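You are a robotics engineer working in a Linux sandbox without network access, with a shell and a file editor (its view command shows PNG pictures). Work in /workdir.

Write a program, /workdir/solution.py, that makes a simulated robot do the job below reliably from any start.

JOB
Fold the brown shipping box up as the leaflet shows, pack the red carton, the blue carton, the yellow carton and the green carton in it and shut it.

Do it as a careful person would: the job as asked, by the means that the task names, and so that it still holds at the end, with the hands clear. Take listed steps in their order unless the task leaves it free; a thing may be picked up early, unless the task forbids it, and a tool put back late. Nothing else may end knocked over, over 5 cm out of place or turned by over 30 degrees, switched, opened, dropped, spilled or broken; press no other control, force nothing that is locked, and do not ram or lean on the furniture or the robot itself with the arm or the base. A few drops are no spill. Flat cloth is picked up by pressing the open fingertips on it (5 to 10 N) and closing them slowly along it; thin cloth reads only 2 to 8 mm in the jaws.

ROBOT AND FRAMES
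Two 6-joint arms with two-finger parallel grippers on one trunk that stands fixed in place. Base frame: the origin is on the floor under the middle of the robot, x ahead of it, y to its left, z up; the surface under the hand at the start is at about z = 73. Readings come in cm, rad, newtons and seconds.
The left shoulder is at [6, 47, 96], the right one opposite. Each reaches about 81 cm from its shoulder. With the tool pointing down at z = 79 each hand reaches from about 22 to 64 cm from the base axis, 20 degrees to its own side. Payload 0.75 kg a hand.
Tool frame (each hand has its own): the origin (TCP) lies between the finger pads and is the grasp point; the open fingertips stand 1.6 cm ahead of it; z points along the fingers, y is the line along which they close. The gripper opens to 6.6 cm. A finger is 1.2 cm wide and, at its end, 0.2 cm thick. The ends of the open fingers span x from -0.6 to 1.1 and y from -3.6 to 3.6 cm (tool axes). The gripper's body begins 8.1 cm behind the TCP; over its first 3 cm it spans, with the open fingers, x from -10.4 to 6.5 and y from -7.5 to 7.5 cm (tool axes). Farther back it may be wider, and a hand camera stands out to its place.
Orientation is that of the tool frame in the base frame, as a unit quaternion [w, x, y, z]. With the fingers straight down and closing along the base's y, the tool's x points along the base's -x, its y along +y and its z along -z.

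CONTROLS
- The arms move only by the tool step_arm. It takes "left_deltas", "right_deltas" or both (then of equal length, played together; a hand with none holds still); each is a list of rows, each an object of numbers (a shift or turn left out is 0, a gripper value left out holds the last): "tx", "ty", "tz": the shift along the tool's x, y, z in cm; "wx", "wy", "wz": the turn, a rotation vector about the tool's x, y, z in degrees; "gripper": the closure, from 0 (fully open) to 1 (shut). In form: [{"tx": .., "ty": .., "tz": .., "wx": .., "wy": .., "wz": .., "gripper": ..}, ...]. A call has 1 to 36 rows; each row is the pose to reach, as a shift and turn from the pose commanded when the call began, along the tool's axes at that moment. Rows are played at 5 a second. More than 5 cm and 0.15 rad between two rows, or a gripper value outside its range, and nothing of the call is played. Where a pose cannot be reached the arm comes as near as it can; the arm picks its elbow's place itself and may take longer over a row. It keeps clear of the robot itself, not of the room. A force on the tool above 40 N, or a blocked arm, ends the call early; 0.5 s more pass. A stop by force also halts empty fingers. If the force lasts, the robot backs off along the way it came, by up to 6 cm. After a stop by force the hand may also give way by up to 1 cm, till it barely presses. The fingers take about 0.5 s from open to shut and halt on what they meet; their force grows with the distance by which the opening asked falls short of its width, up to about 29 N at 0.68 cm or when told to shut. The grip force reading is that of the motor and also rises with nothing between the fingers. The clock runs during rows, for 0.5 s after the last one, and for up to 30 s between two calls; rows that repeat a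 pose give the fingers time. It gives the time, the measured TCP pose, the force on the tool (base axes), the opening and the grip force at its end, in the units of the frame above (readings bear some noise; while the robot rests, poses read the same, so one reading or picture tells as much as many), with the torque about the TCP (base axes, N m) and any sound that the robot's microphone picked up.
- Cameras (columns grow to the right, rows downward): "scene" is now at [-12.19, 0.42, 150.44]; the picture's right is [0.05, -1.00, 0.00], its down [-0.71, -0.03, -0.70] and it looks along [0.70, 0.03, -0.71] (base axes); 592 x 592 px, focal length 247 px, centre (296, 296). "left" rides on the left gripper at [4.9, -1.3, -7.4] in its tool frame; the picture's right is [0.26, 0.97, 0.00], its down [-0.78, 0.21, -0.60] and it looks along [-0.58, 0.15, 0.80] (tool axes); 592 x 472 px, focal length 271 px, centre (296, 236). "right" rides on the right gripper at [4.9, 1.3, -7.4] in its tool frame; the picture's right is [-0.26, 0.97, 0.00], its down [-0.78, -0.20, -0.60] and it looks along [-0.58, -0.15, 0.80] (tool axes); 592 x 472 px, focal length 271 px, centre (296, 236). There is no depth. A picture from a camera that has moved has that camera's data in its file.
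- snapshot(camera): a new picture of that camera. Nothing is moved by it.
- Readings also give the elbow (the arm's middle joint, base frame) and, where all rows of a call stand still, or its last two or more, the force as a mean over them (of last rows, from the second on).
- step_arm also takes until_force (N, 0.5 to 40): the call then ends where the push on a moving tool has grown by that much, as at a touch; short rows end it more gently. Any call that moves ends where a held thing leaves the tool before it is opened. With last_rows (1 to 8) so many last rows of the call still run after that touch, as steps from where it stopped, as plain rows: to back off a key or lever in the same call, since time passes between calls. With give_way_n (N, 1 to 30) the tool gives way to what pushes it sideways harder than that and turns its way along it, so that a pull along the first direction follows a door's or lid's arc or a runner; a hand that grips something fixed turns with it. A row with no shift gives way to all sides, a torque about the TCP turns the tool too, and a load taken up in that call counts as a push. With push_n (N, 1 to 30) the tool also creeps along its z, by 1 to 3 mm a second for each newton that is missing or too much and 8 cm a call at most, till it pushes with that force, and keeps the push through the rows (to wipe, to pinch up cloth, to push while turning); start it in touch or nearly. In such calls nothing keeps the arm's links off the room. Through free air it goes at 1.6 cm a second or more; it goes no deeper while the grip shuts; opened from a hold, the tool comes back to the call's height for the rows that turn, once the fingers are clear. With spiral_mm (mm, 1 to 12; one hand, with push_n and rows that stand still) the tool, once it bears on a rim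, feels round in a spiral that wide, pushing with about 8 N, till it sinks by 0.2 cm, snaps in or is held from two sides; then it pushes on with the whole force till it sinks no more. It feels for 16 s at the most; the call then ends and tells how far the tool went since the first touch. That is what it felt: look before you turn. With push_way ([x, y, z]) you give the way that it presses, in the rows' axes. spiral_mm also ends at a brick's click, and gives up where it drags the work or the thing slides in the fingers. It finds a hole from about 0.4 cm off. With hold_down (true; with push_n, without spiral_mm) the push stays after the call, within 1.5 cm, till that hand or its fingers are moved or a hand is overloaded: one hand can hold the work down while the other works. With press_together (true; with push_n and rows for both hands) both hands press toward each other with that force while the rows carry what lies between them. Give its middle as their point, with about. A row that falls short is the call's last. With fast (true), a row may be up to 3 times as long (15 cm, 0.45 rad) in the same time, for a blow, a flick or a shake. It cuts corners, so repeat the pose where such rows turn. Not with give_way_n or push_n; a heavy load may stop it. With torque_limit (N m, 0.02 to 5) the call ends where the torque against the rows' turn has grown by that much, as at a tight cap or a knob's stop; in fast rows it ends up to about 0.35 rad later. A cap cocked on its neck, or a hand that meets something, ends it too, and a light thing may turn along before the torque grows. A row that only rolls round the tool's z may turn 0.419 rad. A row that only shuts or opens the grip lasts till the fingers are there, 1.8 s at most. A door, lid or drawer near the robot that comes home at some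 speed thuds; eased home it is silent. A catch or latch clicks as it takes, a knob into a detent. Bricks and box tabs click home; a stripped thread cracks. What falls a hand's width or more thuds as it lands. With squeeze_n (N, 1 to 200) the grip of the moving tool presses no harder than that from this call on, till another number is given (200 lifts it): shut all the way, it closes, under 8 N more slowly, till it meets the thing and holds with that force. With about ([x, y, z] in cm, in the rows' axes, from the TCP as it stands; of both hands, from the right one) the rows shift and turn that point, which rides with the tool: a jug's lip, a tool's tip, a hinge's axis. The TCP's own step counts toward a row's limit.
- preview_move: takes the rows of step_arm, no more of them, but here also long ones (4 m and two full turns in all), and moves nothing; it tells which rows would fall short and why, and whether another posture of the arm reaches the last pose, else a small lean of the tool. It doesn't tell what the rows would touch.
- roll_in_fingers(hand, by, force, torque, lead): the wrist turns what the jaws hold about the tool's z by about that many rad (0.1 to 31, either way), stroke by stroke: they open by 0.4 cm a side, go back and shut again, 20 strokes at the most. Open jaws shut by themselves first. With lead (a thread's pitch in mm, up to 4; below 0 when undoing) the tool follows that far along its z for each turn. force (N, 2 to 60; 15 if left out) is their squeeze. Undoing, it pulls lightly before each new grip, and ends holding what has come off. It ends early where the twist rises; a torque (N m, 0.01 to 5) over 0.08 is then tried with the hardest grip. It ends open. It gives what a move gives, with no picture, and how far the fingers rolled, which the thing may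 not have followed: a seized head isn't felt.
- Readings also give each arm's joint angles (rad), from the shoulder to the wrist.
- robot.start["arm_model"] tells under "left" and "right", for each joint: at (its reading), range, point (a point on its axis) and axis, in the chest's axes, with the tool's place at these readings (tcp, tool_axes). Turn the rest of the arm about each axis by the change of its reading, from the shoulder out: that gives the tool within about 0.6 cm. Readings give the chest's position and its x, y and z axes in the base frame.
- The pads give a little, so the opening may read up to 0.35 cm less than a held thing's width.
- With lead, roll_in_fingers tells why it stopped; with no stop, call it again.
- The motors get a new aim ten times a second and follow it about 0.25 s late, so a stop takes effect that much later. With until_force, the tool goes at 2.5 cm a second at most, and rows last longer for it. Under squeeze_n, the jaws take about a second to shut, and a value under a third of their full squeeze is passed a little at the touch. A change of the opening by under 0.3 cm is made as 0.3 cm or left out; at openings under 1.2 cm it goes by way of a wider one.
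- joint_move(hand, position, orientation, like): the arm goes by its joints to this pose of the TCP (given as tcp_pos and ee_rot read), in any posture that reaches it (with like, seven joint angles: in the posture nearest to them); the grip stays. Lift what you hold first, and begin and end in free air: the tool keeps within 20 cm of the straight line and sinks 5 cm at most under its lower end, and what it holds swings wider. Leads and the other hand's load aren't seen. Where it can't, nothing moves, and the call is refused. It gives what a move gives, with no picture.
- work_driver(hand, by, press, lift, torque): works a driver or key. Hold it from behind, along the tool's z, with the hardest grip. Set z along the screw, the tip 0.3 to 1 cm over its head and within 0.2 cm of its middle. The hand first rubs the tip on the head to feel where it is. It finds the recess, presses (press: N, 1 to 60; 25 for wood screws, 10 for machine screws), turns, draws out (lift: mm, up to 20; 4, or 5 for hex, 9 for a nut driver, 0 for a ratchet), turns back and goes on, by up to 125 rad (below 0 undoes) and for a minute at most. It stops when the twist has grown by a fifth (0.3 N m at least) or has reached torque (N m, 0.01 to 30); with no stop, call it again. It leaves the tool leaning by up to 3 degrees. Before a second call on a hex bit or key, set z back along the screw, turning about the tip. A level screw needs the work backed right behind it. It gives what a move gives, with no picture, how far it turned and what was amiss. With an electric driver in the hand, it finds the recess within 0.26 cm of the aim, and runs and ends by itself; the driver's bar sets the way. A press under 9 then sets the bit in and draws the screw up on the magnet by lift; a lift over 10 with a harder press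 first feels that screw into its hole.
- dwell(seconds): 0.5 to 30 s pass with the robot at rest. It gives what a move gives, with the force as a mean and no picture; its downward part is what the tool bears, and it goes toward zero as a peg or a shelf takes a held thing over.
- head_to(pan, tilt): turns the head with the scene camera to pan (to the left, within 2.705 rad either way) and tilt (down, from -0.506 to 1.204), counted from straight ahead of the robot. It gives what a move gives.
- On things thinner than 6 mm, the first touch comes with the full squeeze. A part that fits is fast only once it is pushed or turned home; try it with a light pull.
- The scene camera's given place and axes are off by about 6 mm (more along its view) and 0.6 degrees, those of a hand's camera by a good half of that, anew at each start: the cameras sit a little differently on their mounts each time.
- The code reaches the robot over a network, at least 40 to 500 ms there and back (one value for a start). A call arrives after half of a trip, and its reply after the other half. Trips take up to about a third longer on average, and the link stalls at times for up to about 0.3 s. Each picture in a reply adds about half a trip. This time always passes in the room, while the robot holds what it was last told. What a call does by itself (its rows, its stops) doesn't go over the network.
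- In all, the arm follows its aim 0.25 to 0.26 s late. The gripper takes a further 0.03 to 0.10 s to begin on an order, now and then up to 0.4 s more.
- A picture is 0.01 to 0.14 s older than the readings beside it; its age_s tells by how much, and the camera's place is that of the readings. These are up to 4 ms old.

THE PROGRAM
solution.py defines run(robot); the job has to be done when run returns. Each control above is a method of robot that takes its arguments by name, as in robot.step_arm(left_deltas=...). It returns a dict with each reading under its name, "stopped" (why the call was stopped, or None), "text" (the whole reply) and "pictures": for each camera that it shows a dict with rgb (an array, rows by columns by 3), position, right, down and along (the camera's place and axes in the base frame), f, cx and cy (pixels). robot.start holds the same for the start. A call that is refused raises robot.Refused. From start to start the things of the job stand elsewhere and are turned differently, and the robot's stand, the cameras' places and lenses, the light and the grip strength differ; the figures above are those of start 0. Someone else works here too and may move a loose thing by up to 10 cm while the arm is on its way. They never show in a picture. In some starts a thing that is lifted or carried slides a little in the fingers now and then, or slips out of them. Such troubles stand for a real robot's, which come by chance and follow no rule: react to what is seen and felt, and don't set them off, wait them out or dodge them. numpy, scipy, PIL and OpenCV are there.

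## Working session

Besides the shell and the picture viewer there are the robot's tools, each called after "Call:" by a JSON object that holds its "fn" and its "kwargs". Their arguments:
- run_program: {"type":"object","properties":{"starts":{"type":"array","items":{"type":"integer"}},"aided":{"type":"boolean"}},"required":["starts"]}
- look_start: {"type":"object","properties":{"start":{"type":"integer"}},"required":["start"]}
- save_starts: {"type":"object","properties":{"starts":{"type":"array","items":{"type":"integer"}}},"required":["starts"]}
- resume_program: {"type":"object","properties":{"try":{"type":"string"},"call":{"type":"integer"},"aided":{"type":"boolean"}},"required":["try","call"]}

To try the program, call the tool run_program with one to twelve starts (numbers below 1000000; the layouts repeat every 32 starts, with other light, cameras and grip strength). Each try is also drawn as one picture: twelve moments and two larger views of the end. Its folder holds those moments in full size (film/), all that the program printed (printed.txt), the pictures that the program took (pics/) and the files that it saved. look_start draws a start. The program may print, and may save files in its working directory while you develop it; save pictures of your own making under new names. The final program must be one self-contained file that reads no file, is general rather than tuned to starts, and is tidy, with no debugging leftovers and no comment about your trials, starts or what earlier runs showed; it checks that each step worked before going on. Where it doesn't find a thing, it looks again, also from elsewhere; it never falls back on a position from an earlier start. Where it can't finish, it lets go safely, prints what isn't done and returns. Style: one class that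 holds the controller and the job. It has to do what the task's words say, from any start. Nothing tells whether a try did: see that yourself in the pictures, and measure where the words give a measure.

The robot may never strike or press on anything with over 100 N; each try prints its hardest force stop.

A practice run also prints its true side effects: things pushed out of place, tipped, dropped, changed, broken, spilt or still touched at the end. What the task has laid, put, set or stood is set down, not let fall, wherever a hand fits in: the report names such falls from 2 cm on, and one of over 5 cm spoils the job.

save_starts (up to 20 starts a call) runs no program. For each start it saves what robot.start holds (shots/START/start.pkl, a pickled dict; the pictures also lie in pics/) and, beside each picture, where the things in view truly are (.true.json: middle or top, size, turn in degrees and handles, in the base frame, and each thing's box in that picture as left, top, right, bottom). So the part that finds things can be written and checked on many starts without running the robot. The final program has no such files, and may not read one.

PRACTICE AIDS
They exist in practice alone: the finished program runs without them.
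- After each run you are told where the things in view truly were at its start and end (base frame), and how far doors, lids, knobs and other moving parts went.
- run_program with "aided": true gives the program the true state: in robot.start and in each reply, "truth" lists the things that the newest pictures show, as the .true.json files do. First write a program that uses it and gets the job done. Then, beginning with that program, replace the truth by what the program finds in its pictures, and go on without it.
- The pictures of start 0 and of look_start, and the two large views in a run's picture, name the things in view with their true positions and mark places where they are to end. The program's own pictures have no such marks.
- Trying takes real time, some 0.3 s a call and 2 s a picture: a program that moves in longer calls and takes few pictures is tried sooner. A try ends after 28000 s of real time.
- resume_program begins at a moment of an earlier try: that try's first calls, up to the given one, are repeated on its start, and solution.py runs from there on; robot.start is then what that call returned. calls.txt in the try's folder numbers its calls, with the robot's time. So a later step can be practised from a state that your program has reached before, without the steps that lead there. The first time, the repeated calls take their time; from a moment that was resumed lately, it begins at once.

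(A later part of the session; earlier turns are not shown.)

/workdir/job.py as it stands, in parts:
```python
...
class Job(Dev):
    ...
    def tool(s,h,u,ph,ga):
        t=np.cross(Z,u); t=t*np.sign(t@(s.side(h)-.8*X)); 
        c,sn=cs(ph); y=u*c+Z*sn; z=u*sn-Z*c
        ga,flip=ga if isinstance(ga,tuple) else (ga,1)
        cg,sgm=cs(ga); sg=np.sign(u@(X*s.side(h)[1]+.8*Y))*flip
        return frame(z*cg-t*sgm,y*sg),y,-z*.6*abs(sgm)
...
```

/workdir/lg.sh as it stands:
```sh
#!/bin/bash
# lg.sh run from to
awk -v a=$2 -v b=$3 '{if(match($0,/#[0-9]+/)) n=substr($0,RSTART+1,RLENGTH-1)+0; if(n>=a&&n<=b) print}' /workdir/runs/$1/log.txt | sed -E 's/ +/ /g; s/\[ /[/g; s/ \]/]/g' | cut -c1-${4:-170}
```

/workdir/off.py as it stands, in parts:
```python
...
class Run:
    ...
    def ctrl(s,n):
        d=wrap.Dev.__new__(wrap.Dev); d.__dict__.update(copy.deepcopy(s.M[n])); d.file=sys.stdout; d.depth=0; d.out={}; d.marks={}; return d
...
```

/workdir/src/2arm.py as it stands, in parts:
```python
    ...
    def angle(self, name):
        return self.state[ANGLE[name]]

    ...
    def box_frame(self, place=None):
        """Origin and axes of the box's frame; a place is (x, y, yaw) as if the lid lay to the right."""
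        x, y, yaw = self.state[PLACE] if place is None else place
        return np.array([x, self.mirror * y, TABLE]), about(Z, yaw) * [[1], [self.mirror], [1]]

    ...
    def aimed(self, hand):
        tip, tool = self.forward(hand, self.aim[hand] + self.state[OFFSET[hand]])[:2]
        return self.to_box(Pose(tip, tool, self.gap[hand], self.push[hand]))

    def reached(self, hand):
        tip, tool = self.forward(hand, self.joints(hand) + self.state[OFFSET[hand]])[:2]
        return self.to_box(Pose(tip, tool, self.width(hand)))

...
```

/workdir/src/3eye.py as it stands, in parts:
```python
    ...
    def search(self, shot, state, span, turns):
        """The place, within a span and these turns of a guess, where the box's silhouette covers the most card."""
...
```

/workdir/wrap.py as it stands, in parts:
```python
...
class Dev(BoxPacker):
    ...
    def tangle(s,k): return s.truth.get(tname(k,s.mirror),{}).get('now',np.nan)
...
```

```bash
cd /workdir; ./lg.sh 075_start25 118 234 150 | grep -vE "fit |option|snap|> (approach|survey)" | cut -c1-130
```

```text
 -> err [-0.59 0.15 0.39] 
 #119 L8 [11.59 -6. 1.23] e[-0.17 -0.2 0.09] F[2. -3. 3.] w6.6/0 | [42.8 2.4 180.] t0 
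 > pinch right
 #120 R13 [11.84 5.85 0.4] e[0.02 0.05 -0.31] F[2. 5. 15.] w6.6/0 | [42.8 2.4 180.] t0 
 #121 R7 [11.99 6.17 0.47] e[0.11 0.37 -0.15] F[-5. -4. -1.] w6.6/0 | [42.9 2.4 180.] t0 
 #122 R5 [11.43 5.87 0.37] e[0.55 0.07 -0.1] F[9. 7. 10.] w6.6/0 | [42.9 2.4 180.] t0 
 #123 R4 [11.38 5.89 0.2] e[-0.04 0.09 -0.01] F[2. 2. 17.] w6.6/0 | [42.9 2.4 180.] t0 
 #124 R1 [11.39 6.05 0.14] e[-0.21 0.25 -0.07] F[-2. -8. 10.] w6.0/4 | [42.7 2.4 180.] t0 
 #125 R16 [11.3 6.07 0.56] e[-0.35 0.27 -0.18] F[7. 5. 18.] w5.9/9 | [42.7 2.4 181.] t0 nW=11
 #126 L5 [11.31 -6.06 0.15] e[-0.15 -0.26 -0.4] F[4. -2. 17.] w6.5/0 | [42.8 2.4 181.] t0 nW=11
 #127 L3 [11.07 -6.1 0.11] e[-0. -0.3 -0.44] F[10. -6. 17.] w6.2/6 | [42.8 2.4 180.] t0 nW=11
 #128 R12 [12.61 5.68 8.54] e[0.06 -0.12 0.23] F[-0. 1. -3.] w6.6/0 | [43. 2.4 180.] t0 nW=11
 #129 L1 [10.92 -6.09 0.17] e[-0.16 -0.29 -0.38] F[7. -4. 15.] w6.2/10 | [43. 2.4 180.] t0 nW=11
 #130 L4 [10.93 -6.13 0.36] e[-0.1 -0.33 -0.45] F[6. -4. 14.] w6.1/7 | [43. 2.4 180.] t0 nW=17
 #131 L4 [10.83 -6.12 0.65] e[-0.11 -0.32 -0.42] F[8. -4. 15.] w6.0/5 | [43. 2.4 180.] t0 nW=24
 #132 L4 [10.64 -6.09 0.93] e[-0.18 -0.29 -0.38] F[7. -4. 16.] w5.9/6 | [43. 2.4 180.] t0 nW=31
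 #133 L4 [10.56 -6.12 1.13] e[-0.14 -0.32 -0.41] F[9. -6. 16.] w5.8/6 | [43.1 2.4 180.] t0 nW=38
 #134 L4 [10.3 -6.02 1.39] e[-0.23 -0.22 -0.36] F[9. -5. 17.] w5.6/6 | [43.1 2.4 181.] t0 nW=44
 #135 L4 [10.19 -6.01 1.62] e[-0.15 -0.2 -0.33] F[8. -5. 17.] w5.5/5 | [43.2 2.4 181.] t0 nW=51
 #136 L4 [10.05 -5.96 1.73] e[-0.09 -0.15 -0.38] F[9. -7. 19.] w5.2/6 | [43.2 2.4 181.] t0 nW=57
 #137 L4 [10.02 -5.83 1.71] e[0.11 -0.02 -0.55] F[10. -5. 15.] w4.5/3 | [43.9 2.3 181.] t0 nW=54
 #138 L21 [12.15 -5.85 7.78] e[-0.11 -0.05 0.21] F[-0. -1. -2.] w6.6/0 | [43.9 2.4 181.] t0 nW=27
 #139 R10 [12.77 35.24 19.32] e[0.31 -0.23 0.32] F[-4. -3. -0.] w6.6/0 | [43.9 2.4 181.] t0 nW=27
 #140 L14 [1.05 0.51 23.42] e[-0.01 0.18 -0.45] F[4. -8. -2.] w6.6/0 | [43.9 2.4 181.] t0 nW=27
 -> err [-0.47 0.12 0.6] nW=33/27
@@ 141 raising the near wall | err [-0.47 0.12 0.6] nW=33/27
> bite left near wall -5 4.78 140
 #142 L14 [11.2 -5.38 8.94] e[0.06 -0.38 0.43] F[-3. 5. -2.] w6.6/0 | [43.9 2.4 181.] t0 nW=27
 -> err [-0.58 0.17 0.24] nW=36/27
 #144 L7 [11.26 -5.25 0.67] e[0.12 -0.25 -0.44] F[2. -3. 2.] w6.6/0 | [43.9 2.4 181.] t0 nW=27
 #145 L5 [11.17 -5.06 0.05] e[0.03 -0.06 -0.46] F[1. -2. 16.] w6.5/0 | [43.9 2.4 181.] t0 nW=27
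 #146 L3 [10.7 -5.09 0.15] e[-0. -0.08 -0.36] F[5. -1. 13.] w5.7/6 | [43.9 2.4 181.] t0 nW=28
 #147 L1 [10.73 -5.11 0.07] e[0.04 -0.11 -0.44] F[5. -2. 14.] w5.7/7 | [43.9 2.4 181.] t0 nW=28
 #148 L7 [10.55 -5.1 0.54] e[0.04 -0.1 -0.41] F[7. -4. 17.] w5.4/7 | [43.9 2.4 181.] t0 nW=41
 #149 L7 [10.25 -5.09 0.87] e[0.02 -0.09 -0.45] F[9. -7. 19.] w5.1/6 | [44. 2.4 181.] t0 nW=54
 #150 L7 [9.96 -4.97 1.24] e[0.09 0.03 -0.37] F[7. -5. 19.] w4.7/6 | [44. 2.4 181.] t0 nW=67
 #151 L4 [9.55 -4.96 1.19] e[0.07 0.04 -0.4] F[9. -7. 21.] w4.1/0 | [44.1 2.3 181.] t0 nW=80
 #152 L1 [9.1 -4.89 1.] e[0.04 0.11 -0.33] F[11. -6. 21.] w3.0/0 | [44.1 2.3 181.] t0 nW=94
 #153 L1 [8.53 -4.88 0.63] e[-0.07 0.12 -0.41] F[7. -3. 17.] w1.6/0 | [44.1 2.3 181.] t0 nW=112
 #154 L1 [8.42 -4.93 0.44] e[0.06 0.07 -0.45] F[10. -6. 21.] w1.2/0 | [44.2 2.3 181.] t0 nW=116
 #155 L2 [8.34 -4.88 0.47] e[0.09 0.12 -0.35] F[6. -1. 25.] w1.0/3 | [44.2 2.3 181.] t0 nW=123
 #156 L22 [12.07 -4.89 7.53] e[0.13 0.12 0.01] F[1. -1. -3.] w6.6/0 | [44.5 2.3 181.] t0 nW=64
 #157 L14 [1.15 0.46 23.43] e[0.1 0.13 -0.43] F[4. -9. -4.] w6.6/0 | [44.5 2.3 181.] t0 nW=64
 -> err [-0.45 0.19 0.78] nW=67/64
@@ 158 raising the near wall | err [-0.45 0.19 0.78] nW=67/64
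> bite left near wall -5 4.78 140
 #159 L14 [9.08 -5.11 8.81] e[0.02 -0.11 0.26] F[-4. 4. -3.] w6.6/0 | [44.5 2.3 181.] t0 nW=64
 -> err [-0.56 0.24 0.46] nW=68/64
 #161 L7 [8.98 -4.94 0.78] e[-0.08 0.06 -0.36] F[0. -0. 3.] w6.6/0 | [44.5 2.3 181.] t0 nW=64
 #162 L5 [9.07 -4.99 0.15] e[0.01 0.01 -0.4] F[2. -2. 17.] w6.6/0 | [44.5 2.2 181.] t0 nW=64
 #163 L3 [8.28 -5.11 0.11] e[-0.3 -0.1 -0.43] F[3. -0. 12.] w4.8/1 | [44.4 2.3 181.] t0 nW=73
 #164 L1 [8.28 -5.08 0.15] e[-0.31 -0.07 -0.4] F[1. 1. 2.] w5.0/0 | [44.5 2.2 181.] t0 nW=70
 #165 L3 [8.2 -5.05 0.26] e[-0.11 -0.05 -0.42] F[5. -2. 13.] w4.7/0 | [44.5 2.2 181.] t0 nW=76
 #166 L5 [8.12 -5.08 0.53] e[-0.02 -0.07 -0.44] F[7. -5. 16.] w4.7/0 | [44.5 2.2 181.] t0 nW=84
 #167 L7 [7.94 -5.07 0.9] e[-0. -0.06 -0.42] F[9. -6. 19.] w4.6/0 | [44.5 2.2 181.] t0 nW=92
 #168 L7 [7.53 -5.06 1.1] e[-0.11 -0.06 -0.5] F[10. -7. 20.] w4.1/0 | [44.5 2.2 181.] t0 nW=104
 #169 L3 [7.16 -4.96 1.02] e[-0.15 0.05 -0.51] F[9. -6. 19.] w3.7/0 | [44.7 2.1 181.] t0 nW=111
 #170 L1 [6.89 -4.97 0.92] e[-0.18 0.03 -0.45] F[8. -5. 20.] w3.0/0 | [44.7 2.1 181.] t0 nW=122
 #171 L1 [6.76 -4.95 0.79] e[-0.16 0.05 -0.49] F[11. -5. 23.] w2.5/0 | [44.7 2.1 181.] t0 nW=133
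 #172 L1 [6.75 -4.97 0.67] e[-0.01 0.03 -0.51] F[8. -4. 25.] w2.1/6 | [44.7 2.1 181.] t0 nW=139 nfe=-8 nbe=-8
 #173 L21 [9.84 -4.78 7.65] e[-0.03 0.22 0.13] F[1. -1. -4.] w6.6/0 | [45. 2.1 181.] t0 nW=74
 #174 L14 [1. 0.28 23.51] e[-0.06 -0.05 -0.35] F[5. -10. -3.] w6.6/0 | [45. 2.1 181.] t0 nW=74
 -> err [-0.27 0.27 0.72] 
@@ 175 raising the near wall | err [-0.27 0.27 0.72] 
> bite left near wall -5 4.78 148
 #176 L14 [8.31 -4.81 9.1] e[-0.08 0.19 0.54] F[-4. 4. -1.] w6.6/0 | [45. 2.1 181.] t0 nW=74
 -> err [-0.34 0.29 0.43] 
 #178 L7 [8.58 -5.25 0.55] e[0.19 -0.25 -0.61] F[3. -3. 2.] w6.6/0 | [45. 2.1 181.] t0 nW=74
 #179 L5 [8.35 -5.11 0.09] e[-0.03 -0.11 -0.47] F[3. -4. 18.] w6.5/0 | [45. 2.1 181.] t0 nW=74
 #180 L3 [7.59 -5.07 0.14] e[-0.31 -0.06 -0.42] F[2. -2. 14.] w4.9/1 | [45. 2.1 181.] t0 nW=82
 #181 L1 [7.58 -5.04 0.15] e[-0.33 -0.04 -0.41] F[-1. 1. 1.] w5.3/0 | [45.2 2.1 181.] t0 nW=78
 !! 181 ["left hand out of reach, approached as far as the arm can: row 1 (row 1: the arm can't take that pose from this posture; 
TROUBLE a pose was out of reach ['step', 'bite', 'go', 'move', 'play', 'play', 'halt']
TROUBLE a pose was out of reach
> let_go left right
 #182 L2 [7.16 -4.74 -0.] e[-0.41 0.3 -0.15] F[6. -4. 26.] w5.2/0 | [45.4 1.8 181.] t0 nW=77
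 #183 L3 [8.19 -7.49 3.44] e[0.63 -1.22 -2.58] F[-3. 3. -3.] w5.3/0 | [45.1 2.6 181.] t0 nW=74
 #184 L1 [8.1 -7.52 5.59] e[0.54 -1.25 -2.41] F[-0. 0. -3.] w5.3/0 | [45.1 2.6 181.] t0 nW=74
 #185 L9 [14.48 -32.18 16.85] e[0.58 -1.2 -2.15] F[-4. 3. 0.] w6.6/0 | [45.1 2.6 181.] t0 nW=74
 -> err [-0.42 -0.12 0.26] 
 #187 L23 [2.4 2.63 20.98] e[2.07 -0.31 -2.89] F[5. -6. -2.] w6.6/0 | [45.1 2.6 181.] t0 nW=74
 -> err [-0.33 0.23 -0.22] nW=78/74
#189 L23 [14.84 -31.34 17.26] e[0.48 -0.97 -1.74] F[-4. 3. -0.] w6.6/0 | [45.1 2.6 181.] t0 nW=74
@@ 189 raising the near wall | err [-0.33 0.23 -0.22] nW=78/74
> bite left near wall -5 4.78 148
 #190 L9 [9.57 -4.93 6.06] e[1.38 0.07 -2.62] F[3. -3. 1.] w6.6/0 | [45.1 2.6 181.] t0 nW=74
 -> err [-0.46 0.31 -0.15] nW=78/74
 #192 L7 [8.77 -5.32 0.46] e[0.58 -0.32 -0.83] F[3. -3. 3.] w6.6/0 | [45.1 2.6 181.] t0 nW=74
 #193 L5 [8.47 -5.13 0.17] e[0.28 -0.13 -0.52] F[9. -9. 23.] w6.5/0 | [45.2 2.5 181.] t0 nW=74
 #194 L3 [7.72 -5.09 0.1] e[-0.08 -0.09 -0.56] F[7. -3. 19.] w5.0/0 | [45.2 2.5 181.] t0 nW=78
 #195 L1 [7.74 -5.02 0.13] e[-0.07 -0.02 -0.53] F[6. -3. 20.] w5.1/0 | [45.3 2.5 181.] t0 nW=76
 #196 L7 [7.65 -5.08 0.58] e[-0.03 -0.08 -0.53] F[7. 0. 16.] w5.2/0 | [45.3 2.5 181.] t0 nW=84
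 #197 L7 [7.46 -5.09 0.93] e[0.03 -0.09 -0.57] F[9. -1. 19.] w5.1/0 | [45.3 2.5 181.] t0 nW=92
 #198 L7 [7.23 -5.13 1.27] e[0.13 -0.13 -0.52] F[10. 0. 19.] w5.1/0 | [45.3 2.5 181.] t0 nW=98
 #199 L2 [6.84 -5.23 1.14] e[0.07 -0.22 -0.58] F[10. 0. 19.] w4.2/0 | [45.4 2.5 181.] t0 nW=110
 #200 L1 [6.62 -5.25 1.05] e[0.1 -0.25 -0.52] F[11. -2. 21.] w3.7/0 | [45.4 2.6 181.] t0 nW=117
 #201 L1 [6.51 -5.24 0.88] e[0.16 -0.24 -0.58] F[11. -2. 25.] w3.2/0 | [45.4 2.6 181.] t0 nW=127
 #202 L1 [6.32 -5.29 0.78] e[0.16 -0.28 -0.57] F[11. -1. 26.] w2.7/2 | [45.4 2.6 181.] t0 nW=138 nfe=-7 nbe=-7
 #203 L1 [6.17 -5.23 0.74] e[0.21 -0.23 -0.49] F[16. -6. 30.] w2.5/4 | [45.4 2.6 181.] t0 nW=142 nfe=-15 nbe=-15
 #204 L22 [9.23 -5.37 7.27] e[0.22 -0.37 -0.25] F[0. -1. -4.] w6.6/0 | [45.8 2.9 180.] t0 nW=80
 #205 L14 [1.55 -1.11 23.69] e[0.49 -1.45 -0.18] F[4. -7. -3.] w6.6/0 | [45.8 2.9 180.] t0 nW=80
 -> err [-0.35 0.15 0.71] fW=-2/0
@@ 206 raising the near wall | err [-0.35 0.15 0.71] fW=-2/0
@@ 206 moving the box | err [-0.35 0.15 0.71] fW=-2/0
> let_go left right
 #207 L12 [15.66 -30.91 17.26] e[0.58 -0.77 -1.74] F[-4. 4. -0.] w6.6/0 | [45.8 2.9 180.] t0 nW=80
> carry [42.5 3. 180.]
 > grip_wall right [9.65 3. 0.15] [0. 1. 0.]
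 #208 R11 [9.57 2.98 7.39] e[-0.08 -0.02 -0.97] F[4. 4. 2.] w3.9/0 | [45.8 2.9 180.] t0 nW=80
 -> err [-0.5 0.09 0.62] fW=-2/0
 #210 R4 [9.92 3. 2.3] e[0.27 -0. -0.06] F[-1. -1. 3.] w3.9/0 | [45.8 2.9 180.] t0 nW=80
 #211 R1 [9.83 2.99 2.17] e[0.18 -0.01 -0.19] F[-3. -0. 6.] w0.2/33 | [45.6 2.9 180.] t0 nW=89
 > slide right [42.5 3. 180.]
 #212 R5 [12.5 3. 2.23] e[0.01 0.14 -0.13] F[-5. -6. 3.] w0.2/34 | [42.9 2.7 179.] t0 nW=89
 > let_go right
 #213 R2 [9.62 3.08 2.25] e[-0.03 0.08 -0.11] F[-2. -3. 0.] w4.0/0 | [42.9 2.8 179.] t0 nW=80
 #214 R3 [9.77 4.3 8.42] e[0.12 0.15 0.17] F[-4. -5. -2.] w4.0/0 | [42.9 2.8 179.] t0 nW=80
 #215 R11 [12.87 36.11 19.27] e[0.37 0.11 0.27] F[-4. -3. 0.] w6.6/0 | [42.9 2.8 179.] t0 nW=80
 #216 L22 [1.65 2.49 21.04] e[1.32 -0.44 -2.83] F[5. -7. -2.] w6.6/0 | [42.9 2.8 179.] t0 nW=80
 -> err [-0.27 0.13 0.11] nW=83/80
> bite left near wall -5 4.78 148
 #218 L22 [8.59 -5.76 6.39] e[0.85 -0.76 -2.58] F[-4. 5. -2.] w6.6/0 | [42.9 2.8 179.] t0 nW=80
 -> err [-0.42 0.19 0.07] nW=83/80
 #220 L7 [8.08 -5.52 0.51] e[0.34 -0.52 -1.06] F[4. -4. 8.] w6.5/0 | [42.9 2.7 179.] t0 nW=80
 #221 L5 [7.83 -5.22 0.45] e[0.09 -0.22 -0.52] F[9. -7. 28.] w6.4/0 | [43.1 2.4 179.] t0 nW=80
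 #222 L3 [7.25 -5.27 0.37] e[-0.29 -0.27 -0.58] F[8. -6. 24.] w5.3/0 | [43.1 2.4 179.] t0 nW=85
 #223 L1 [7.32 -5.23 0.37] e[-0.22 -0.23 -0.57] F[11. -6. 29.] w5.8/0 | [43.3 2.4 179.] t0 nW=80
 #224 L6 [7.23 -5.22 0.79] e[-0.13 -0.22 -0.57] F[11. -6. 24.] w5.8/0 | [43.3 2.4 179.] t0 nW=86
 #225 L6 [6.95 -5.26 1.13] e[-0.12 -0.25 -0.58] F[10. -4. 24.] w5.5/0 | [43.3 2.4 179.] t0 nW=96
 #226 L6 [6.64 -5.25 1.36] e[-0.07 -0.24 -0.6] F[10. -2. 24.] w5.1/0 | [43.3 2.4 179.] t0 nW=105
 #227 L1 [6.37 -5.23 1.26] e[-0.06 -0.23 -0.51] F[11. -2. 25.] w4.6/0 | [43.3 2.4 179.] t0 nW=112
 #228 L1 [6.12 -5.27 1.13] e[-0.1 -0.26 -0.51] F[11. -4. 27.] w4.1/0 | [43.3 2.4 179.] t0 nW=119
 #229 L1 [5.87 -5.26 0.93] e[-0.18 -0.26 -0.59] F[11. -5. 29.] w3.4/0 | [43.3 2.4 179.] t0 nW=132
 #230 L1 [5.77 -5.22 0.89] e[-0.09 -0.22 -0.52] F[13. -4. 32.] w3.1/1 | [43.3 2.4 179.] t0 nW=140 nfe=-10 nbe=-10
 #231 L1 [5.75 -5.29 0.71] e[0.09 -0.28 -0.58] F[15. -7. 34.] w2.6/9 | [43.3 2.4 179.] t0 nW=146 nfe=-26 nbe=-26
 #232 L22 [5.89 -5.29 0.93] e[-2.71 -0.28 -6.6] F[0. -2. 7.] w3.0/2 | [43.3 2.3 179.] t0 nW=138 nfe=-10 nbe=-10
 !! 232 stopped in row 2 (left hand): the force on the tool passed its limit at 48 N (the readings are from after the stop); the c
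TROUBLE stopped in row 2 (left hand): the force on the tool passed its limit at 48 N (the readings are from after the stop); the c
TROUBLE stopped in row 2 (left hand): the force on the tool passed its limit at 48 N (the readings are from after the stop); the c
```

```bash
cd /workdir; cat > a7.py <<'EOF'
from off import *
import re
for run in sys.argv[1:]:
    R=Run(run); lines=open(f'runs/{run}/log.txt').read().split('\n')
    for i,l in enumerate(lines):
        if '> pinch' in l:
            hand=l.split()[-1]; n0=int(re.search(r'#(\d+)',lines[i+1]).group(1)); print(run,hand,n0)
            for n in range(n0,n0+8):
                if n not in R.M: continue
                d=R.ctrl(n); d.reading=R.O[n]['reading']; d.truth.update(R.O[n]['truth']); o=[]
                for p in (d.aimed(hand),d.reached(hand)):
                    half=p.tool[:,1]*np.sign(p.tool[0,1])*p.gap/2; o.append(f'out{(p.tip+half)[[0,2]]} in{(p.tip-half)[[0,2]]} t{np.degrees(np.arcsin(half[2]/p.gap*2)):.1f} g{p.gap:.2f}')
                print('  ',n,o[0],'|',o[1],(np.array(d.reading[hand+'_contact_force'])@d.box_frame()[1]).round(0),d.reading[hand+'_finger_force'],d.tangle('near wall'))
EOF
python3 a7.py 075_start0 075_start7 075_start25 | sed -E 's/ +/ /g; s/\[ /[/g'
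```

```text
075_start0 right 106
 106 out[15.12 0.82] in[8.52 0.59] t2.0 g6.60 | out[15.1 0.31] in[8.52 0.11] t1.7 g6.59 [-2. -0. 11.] 0.0 0.1
 107 out[15.16 0.27] in[8.59 0.96] t-6.0 g6.60 | out[15.29 0.23] in[8.73 0.89] t-5.7 g6.59 [-3. -4. -2.] 0.0 0.1
 108 out[14.16 0.23] in[7.59 0.92] t-6.0 g6.60 | out[14.09 -0.13] in[7.53 0.49] t-5.4 g6.59 [4. 5. 4.] 0.5 0.0
 109 out[14.09 0.2 ] in[7.49 0.11] t0.7 g6.60 | out[13.89 0.22] in[7.33 0.18] t0.4 g6.56 [4. 4. 17.] 0.1 0.1
 110 out[13.94 0.19] in[7.99 0.12] t0.7 g5.95 | out[13.49 0.14] in[7.5 0.15] t-0.1 g5.99 [-2. -4. 12.] 0.8 -0.0
 111 out[13.79 1.23] in[8.25 0.14] t11.1 g5.64 | out[12.91 1.11] in[7.43 0.2 ] t9.4 g5.56 [4. 2. 15.] 0.0 0.1
 112 out[13.79 1.23] in[8.25 0.14] t11.1 g5.64 | out[12.93 1.1 ] in[7.47 0.17] t9.6 g5.54 [4. 3. 16.] 0.0 0.1
 113 out[13.79 1.23] in[8.25 0.14] t11.1 g5.64 | out[12.93 1.12] in[7.47 0.18] t9.7 g5.54 [5. 3. 16.] 0.1 0.5
075_start0 right 134
 134 out[15.12 0.82] in[8.52 0.59] t2.0 g6.60 | out[15.3 0.37] in[8.71 0.17] t1.7 g6.59 [2. 1. 11.] 0.1 0.3
 135 out[15.16 0.27] in[8.59 0.96] t-6.0 g6.60 | out[15.41 0.02] in[8.85 0.67] t-5.7 g6.59 [-2. -4. -3.] 0.1 0.3
 136 out[14.16 0.02] in[7.59 0.71] t-6.0 g6.60 | out[14.92 -0.14] in[8.35 0.41] t-4.8 g6.59 [10. 9. 14.] 0.1 0.3
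 137 out[14.92 -0.01] in[8.32 0.17] t-1.6 g6.60 | out[14.82 -0.15] in[8.24 0.09] t-2.1 g6.59 [1. 1. 16.] 0.1 0.3
 138 out[14.77 -0. ] in[8.82 0.17] t-1.6 g5.95 | out[14.35 -0.11] in[8.37 0.14] t-2.4 g5.99 [-2. -7. 11.] 0.6 0.3
 139 out[14.62 1.03] in[9.09 0.19] t8.6 g5.60 | out[13.96 0.85] in[8.45 0.15] t7.2 g5.56 [4. 1. 15.] 0.0 0.9
 140 out[14.62 1.03] in[9.09 0.19] t8.6 g5.60 | out[13.86 0.85] in[8.35 0.14] t7.3 g5.56 [4. 3. 16.] 0.0 0.9
 141 out[14.62 1.03] in[9.09 0.19] t8.6 g5.60 | out[13.87 0.88] in[8.37 0.17] t7.3 g5.54 [4. 3. 16.] 0.0 1.6
075_start7 left 108
 108 out[15.12 0.82] in[8.52 0.59] t2.0 g6.60 | out[15.08 0.47] in[8.58 0.26] t1.9 g6.51 [2. 2. 14.] 0.0 0.1
 109 out[15.16 0.27] in[8.59 0.96] t-6.0 g6.60 | out[15.04 0.07] in[8.52 0.74] t-5.9 g6.55 [-2. -4. -2.] 0.1 0.1
 110 out[14.16 0.07] in[7.59 0.76] t-6.0 g6.60 | out[14.83 0.02] in[8.27 0.6 ] t-5.0 g6.59 [12. 13. 16.] 1.0 0.1
 111 out[14.84 0.03] in[8.24 0.26] t-2.0 g6.60 | out[14.7 0.06] in[8.2 0.27] t-1.9 g6.51 [3. 3. 19.] 0.0 0.1
 112 out[14.69 0.05] in[8.74 0.26] t-2.0 g5.95 | out[14.23 0.04] in[8.26 0.27] t-2.2 g5.97 [-1. -5. 14.] 1.2 0.1
 113 out[14.54 1.08] in[9. 0.28] t8.2 g5.59 | out[14.03 1.02] in[8.23 0.32] t6.9 g5.85 [7. 6. 18.] 7.6 11.4
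 114 out[14.54 1.08] in[9. 0.28] t8.2 g5.59 | out[13.96 1.03] in[8.15 0.33] t6.9 g5.85 [6. 4. 18.] 7.8 11.4
 115 out[14.54 1.08] in[9. 0.28] t8.2 g5.59 | out[13.98 0.94] in[8.18 0.23] t7.0 g5.85 [6. 6. 19.] 7.6 11.4
075_start25 right 120
 120 out[15.12 0.82] in[8.52 0.59] t2.0 g6.60 | out[15.14 0.48] in[8.54 0.32] t1.4 g6.60 [2. 5. 15.] 0.0 0.1
 121 out[15.16 0.27] in[8.59 0.96] t-6.0 g6.60 | out[15.27 0.13] in[8.71 0.81] t-5.9 g6.60 [-5. -4. -1.] 0.1 0.1
 122 out[14.16 0.12] in[7.59 0.81] t-6.0 g6.60 | out[14.71 0.08] in[8.14 0.67] t-5.2 g6.60 [9. 7. 10.] 0.3 0.1
 123 out[14.72 0.09] in[8.12 0.32] t-1.9 g6.60 | out[14.68 0.08] in[8.09 0.32] t-2.1 g6.60 [2. 2. 17.] 0.1 0.1
 124 out[14.57 0.11] in[8.62 0.31] t-1.9 g5.95 | out[14.38 0.02] in[8.39 0.26] t-2.3 g6.00 [-2. -8. 10.] 3.7 0.0
 125 out[14.42 1.14] in[8.89 0.34] t8.2 g5.59 | out[14.23 0.91] in[8.36 0.21] t6.8 g5.91 [7. 5. 18.] 9.2 11.1
 126 out[14.42 1.14] in[8.89 0.34] t8.2 g5.59 | out[14.24 0.92] in[8.37 0.21] t6.9 g5.91 [7. 4. 17.] 8.4 11.2
 127 out[14.42 1.14] in[8.89 0.34] t8.2 g5.59 | out[14.1 0.97] in[8.23 0.26] t6.9 g5.91 [6. 5. 17.] 8.3 11.3
```

```bash
cd /workdir; for r in 075_start0 075_start7 075_start25; do echo $r; grep -E "> drag|L[0-9]+ .* R[0-9]+ " runs/$r/log.txt | sed -E 's/ +/ /g; s/\[ /[/g; s/w[0-9.]+\/[0-9]+//g' | cut -c1-190; done
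```

```text
075_start0
 > drag [42.5 3. 180. ]
 #71 L10 [0.2 -8.87 0.05] e[0.2 0.13 -0.36] F[-1. 0. 20.]  R10 [0.13 20.16 0.18] e[0.13 0.16 -0.24] F[-2. -6. 9.]  | [43.2 3. 161. ] t0 
 #72 L24 [4.23 -6.71 5.24] e[-0.17 -0.09 -0.17] F[2. -1. -4.]  R24 [-10.91 18.06 5.38] e[-0.14 -0.04 -0.03] F[-0. 0. -4.]  | [44. 2.5 185. ] t0 
 > drag [42.5 3. 180. ]
 #89 L10 [0.27 -9.14 0.14] e[0.27 -0.14 -0.28] F[-0. 0. 18.]  R10 [0.13 20.11 0.14] e[0.13 0.11 -0.27] F[0. -0. 14.]  | [44. 2.5 185. ] t0 
 #90 L17 [0.01 -8.58 5.33] e[-0. 0.09 -0.09] F[1. -1. -3.]  R17 [4.89 19.87 5.55] e[0. -0.05 0.14] F[2. 0. -2.]  | [43.3 2.1 181. ] t0 
> drag [42.5 3. 180. ]
 #198 L10 [0.24 -9.36 0.02] e[0.24 -0.36 -0.4 ] F[2. -2. 18.]  R10 [0.24 20.22 0.17] e[0.24 0.21 -0.25] F[-2. -0. 14.]  | [47.5 2.2 184. ] t0 nW=27?
 #199 L25 [6.83 -9.99 5.5 ] e[0.04 -0. 0.08] F[-1. 1. -3.]  R25 [11.22 18.54 5.73] e[0.08 -0.16 0.31] F[-1. -0. -3.]  | [40.3 2.5 180. ] t0 nW=27?
 #241 L2 [7.81 -4.96 0.6 ] e[0.08 0.05 -0.38] F[7. -3. 26.]  R2 [11.2 35.89 19.65] e[0.19 0.31 0.65] F[-1. -0. 0.]  | [41.2 2.3 181. ] t0 nW=136 nfe=-3 nbe=-3
 #264 L2 [6.02 -5.17 1.11] e[0.08 -0.17 -0.45] F[6. -0. 23.]  R2 [12. 35.79 19.7 ] e[-0.07 0.07 0.05] F[-0. -0. 1.]  | [42.7 2.1 180. ] t0 nW=139 nfe=-8 nbe=-8
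075_start7
 > drag [42.5 3. 180. ]
 #91 L10 [0.2 20.32 0.16] e[0.2 0.32 -0.26] F[1. -0. 14.]  R10 [0.25 -9.16 0.02] e[0.24 -0.16 -0.4 ] F[-4. 1. 17.]  | [45.8 7.9 153. ] t0 
 #92 L24 [-10.33 23.88 5.45] e[-0.09 0.02 0.03] F[-0. 0. -3.]  R24 [5.46 -0.89 5.39] e[0.05 -0.31 -0.03] F[0. -0. -3.]  | [43.5 3.2 178. ] t0 
> drag [42.5 3. 180. ]
 #137 L10 [0.21 20.33 0.1 ] e[0.21 0.33 -0.31] F[1. 1. 18.]  R10 [0.32 -9.32 0.09] e[0.32 -0.32 -0.33] F[-1. -1. 16.]  | [45.2 2.7 179. ] t0 nW=28?
 #138 L17 [3.75 19.69 5.41] e[-0.13 -0.06 -0. ] F[-1. 0. -4.]  R17 [5.12 -9.43 5.3 ] e[0.12 -0.19 -0.12] F[0. -1. -4.]  | [41.5 3.2 181. ] t0 nW=28
 #244 L14 [9.55 5.14 2.35] e[-0.01 0.06 -0.04] F[-2. -1. 3.]  R14 [-11.71 -4.1 8.17] e[0.13 -0.1 -0.36] F[1. -0. -4.]  | [39.3 6.7 180. ] t1 nW=90 nfe=-15 nbe=-15 fW=22
075_start25
 > drag [42.5 3. 180. ]
 #57 L10 [0.23 -9.15 0.09] e[0.23 -0.15 -0.33] F[-1. 3. 14.]  R10 [0.3 20.03 0.04] e[0.3 0.03 -0.37] F[-3. -2. 5.]  | [33.3 -10.3 193. ] t0 
 #58 L25 [-9.39 -15.43 5.53] e[-0.22 0.02 0.12] F[0. 0. -2.]  R25 [-4.85 12.87 5.73] e[-0.1 -0.36 0.31] F[1. 1. -3.]  | [38.5 -2.7 187. ] t0 
 > drag [42.5 3. 180. ]
 #75 L10 [0.24 -9.26 0.01] e[0.24 -0.26 -0.4 ] F[-2. -1. 18.]  R10 [0.1 20.1 0.03] e[0.1 0.1 -0.38] F[-3. -2. 12.]  | [38.5 -2.8 187. ] t0 
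 #76 L25 [-8.88 -15.86 5.25] e[0.09 -0.1 -0.16] F[0. -0. -2.]  R25 [-3.63 12.77 5.28] e[0.05 0.01 -0.14] F[2. -1. -2.]  | [44.4 4.1 179. ] t0 
 > drag [42.5 3. 180. ]
 > drag [42.5 3. 180. ]
 #103 L10 [0.4 -8.98 -0.04] e[0.4 0.03 -0.46] F[-3. 3. 12.]  R10 [0.17 19.89 0.07] e[0.17 -0.11 -0.34] F[-3. -1. 14.]  | [44.4 4.1 179. ] t0 
 #104 L15 [2.29 -6.5 5.56] e[-0.04 0.11 0.15] F[-0. -1. -3.]  R15 [1.25 22.46 5.65] e[-0.31 0.07 0.24] F[1. 1. -3.]  | [42.8 2.4 180. ] t0 
```

```bash
cd /workdir; cat dry2.py; cat build.py
```

```text
import pickle,json,sys,time,numpy as np,traceback
from final import *
import final
np.set_printoptions(precision=2,suppress=True,linewidth=190)
class Fake:
    class Refused(Exception): pass
    def __init__(s,n):
        s.start=pickle.load(open(f'/workdir/shots/{n}/start.pkl','rb')); s.r=dict(s.start); s.n=0; s.rows=0
        s.truth={t['name']:t for t in json.load(open(f'/workdir/shots/{n}/pics/000_scene.true.json'))['things']}
    def step_arm(s,**k):
        s.n+=1; d=s.d; L=set()
        for h in HANDS:
            rows=k.get(h+'_deltas')
            if not rows: continue
            L.add(len(rows)); assert len(rows)<=36
            p0,R0=d.sent[h]; lp,lR=p0,R0
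            for r in rows:
                p=p0+R0@[r['tx'],r['ty'],r['tz']]; R=R0@turn(np.radians([r['wx'],r['wy'],r['wz']]))
                if max(np.linalg.norm(p-lp)/5,np.linalg.norm(spin(lR,R))/.15)>(3 if k.get('fast') else 1): print('ROW TOO LONG',np.linalg.norm(p-lp),np.linalg.norm(spin(lR,R)),[f.name for f in traceback.extract_stack()[-7:]])
                lp,lR=p,R
            q=np.zeros(7); q[JOINTS]=d.aim[h]; s.r=dict(s.r); s.r[h+'_joint angles']=q
            s.r[h+'_gripper_width']=max(s.held,JAW*(1-r['gripper']))
        assert len(L)==1,L
        s.rows+=L.pop(); s.r['stopped']=None; s.r['text']=''
        return s.r
    held=0
    def dwell(s,seconds): return s.r
class Dry(BoxPacker):
    log=None; cartonly=False; thresh=.1
    def __init__(s,n,seed,amp=1):
        r=Fake(n); r.d=s; BoxPacker.__init__(s,r); s.rng=np.random.default_rng(seed); s.log=[]
        s.state[:12]=s.rng.uniform(-1,1,12)*np.radians([1.5,1,1.2,5,3,5]*2)*amp
        s.tc={k:np.array([*r.truth[k+' carton']['centre'][:2],r.truth[k+' carton']['yaw']]) for k in CARTONS}
    def snap(s,name): s.robot.n+=1; return SimpleNamespace(name=name)
    def develop(s,*a): return None
    def match_fingers(s,sh): pass
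    def match_box(s,sh,st): return SimpleNamespace(state=st,spread=s.spread,support=100,conflict=0)
    def search(s,sh,st,*a): return 1,st.copy()
    def scan(s,sh,st,n): return st
    def find_blank(s,sh):
        b=s.robot.truth['brown shipping box']; yaw=b['yaw']%360; s.mirror=1 if 90<yaw<270 else -1
        s.state[PLACE]=b['centre'][0],s.mirror*b['centre'][1],yaw if s.mirror>0 else (180-yaw)%360
        s.fore,s.rear=HANDS[::s.mirror]; return True
    def expect(s,name,a,d=6):
        if name.endswith('wall') and a>70: a+=4
        if name=='lid' and a>80: a=91
        BoxPacker.expect(s,name,a,d)
    def note_cartons(s,sh,names,least=0):
        if len(names)==1 and getattr(s,'looks',1)%2==0: s.cartons[s.now]=np.array(s.goal)
        for k in names:
            if k not in s.cartons: s.cartons[k]=s.tc[k]
        return set(names)
    def sample(s,im,px,*a): return -np.ones(len(px))
    def view(s,*a): return SimpleNamespace(project=lambda p:p[:,:2])
    def move_carton(s,name,*a,**k):
        s.robot.held=CARTONS[name][1]-.1
        try: s.now=name; return BoxPacker.move_carton(s,name,*a,**k)
        finally: s.robot.held=0
    def snap(s,name): s.robot.n+=1; return SimpleNamespace(name=name,card=None)
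    def choose(s,hand,way,options,enough=.2,neighbour=None):
        who='>'.join(f.name for f in traceback.extract_stack()[-5:-1] if f.name not in('approach','step','until','<lambda>'))
        try: o=BoxPacker.choose(s,hand,way,options,enough,neighbour)
        except RuntimeError:
            print('  NO ROOM',who,hand,[round(s.room(hand,way(o),neighbour),2) for o in options][:12]); raise
        if 'move_carton' in who:
            s.goal=s.to_base(way(o)[-1]).tip[:2].tolist()+[o[1]]; s.looks=getattr(s,'looks',0)+1
            if s.looks%2==0 and s.cartonly: print('    ',s.now,s.cartons[s.now],'->',np.array(s.goal),o[0],round(s.room(hand,way(o)),2),options.index(o))
        r=s.room(hand,way(o),neighbour); s.log.append((who,r))
        if r<s.thresh: print('  ',who,hand,o if not isinstance(o,Pose) else '',round(r,2))
        return o
if __name__=='__main__':
    for n in map(int,sys.argv[2:]):
        d=Dry(n,n); d.thresh=float(sys.argv[1]); t=time.time()
        if d.thresh<0:
            d.cartonly=True; d.find_blank(None); d.let_go(*HANDS)
            try:
                d.make_room(); d.state[PLACE]=PACK_SPOT
                for k in CREASES: d.expect(k,0 if k in('back','lid') else 88)
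                d.pack()
            except RuntimeError as e: print('FAIL',e)
        else: d.work()
        pass; print(n,'calls',d.robot.n,'rows',d.robot.rows,f'{time.time()-t:.0f}s',d.state[:12]*57.3)
import glob
open('/workdir/final.py','w').write(''.join(open(f).read() for f in sorted(glob.glob('/workdir/src/*.py'))))
```

```bash
cd /workdir; cat > a8.py <<'EOF'
from off import *
for run in sys.argv[1:]:
    R=Run(run); o=[]
    for n in sorted(R.O):
        if R.O[n]['name']=='snapshot' and n in R.M and R.O[n]['args']['camera']!='scene':
            d=R.ctrl(n); z=R.ctrl(n-1).aimed(R.O[n]['args']['camera']).tip[2]
            for k in ('near wall','far wall'):
                if d.tangle(k)>3 and z>15: o.append(f"{n}:{k[0]}{d.angle(k):.1f}/{d.tangle(k):.1f}")
    print(run,' '.join(o))
EOF
python3 a8.py 075_start0 075_start7 075_start25
```

```text
075_start0 155:n33.6/7.1 173:n35.5/17.5 190:n39.7/26.6 208:n28.9/26.6 226:n43.8/43.1 249:n76.6/75.3 268:n82.8/82.0 285:n84.6/84.8 296:n85.2/84.8
075_start7 129:n31.4/27.7 147:n22.8/27.7 165:n35.3/40.4 182:n71.5/71.2 204:n82.2/81.0 222:n84.1/83.6 233:n83.6/83.6 249:n84.0/83.6 249:f26.6/21.9 267:n81.8/83.1 267:f35.6/29.2 285:n80.7/82.8 285:f44.6/38.7
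075_start25 141:n33.1/27.2 158:n66.9/64.1 175:n75.6/73.9 188:n77.8/73.9 206:n81.9/79.9 217:n82.8/80.0
```

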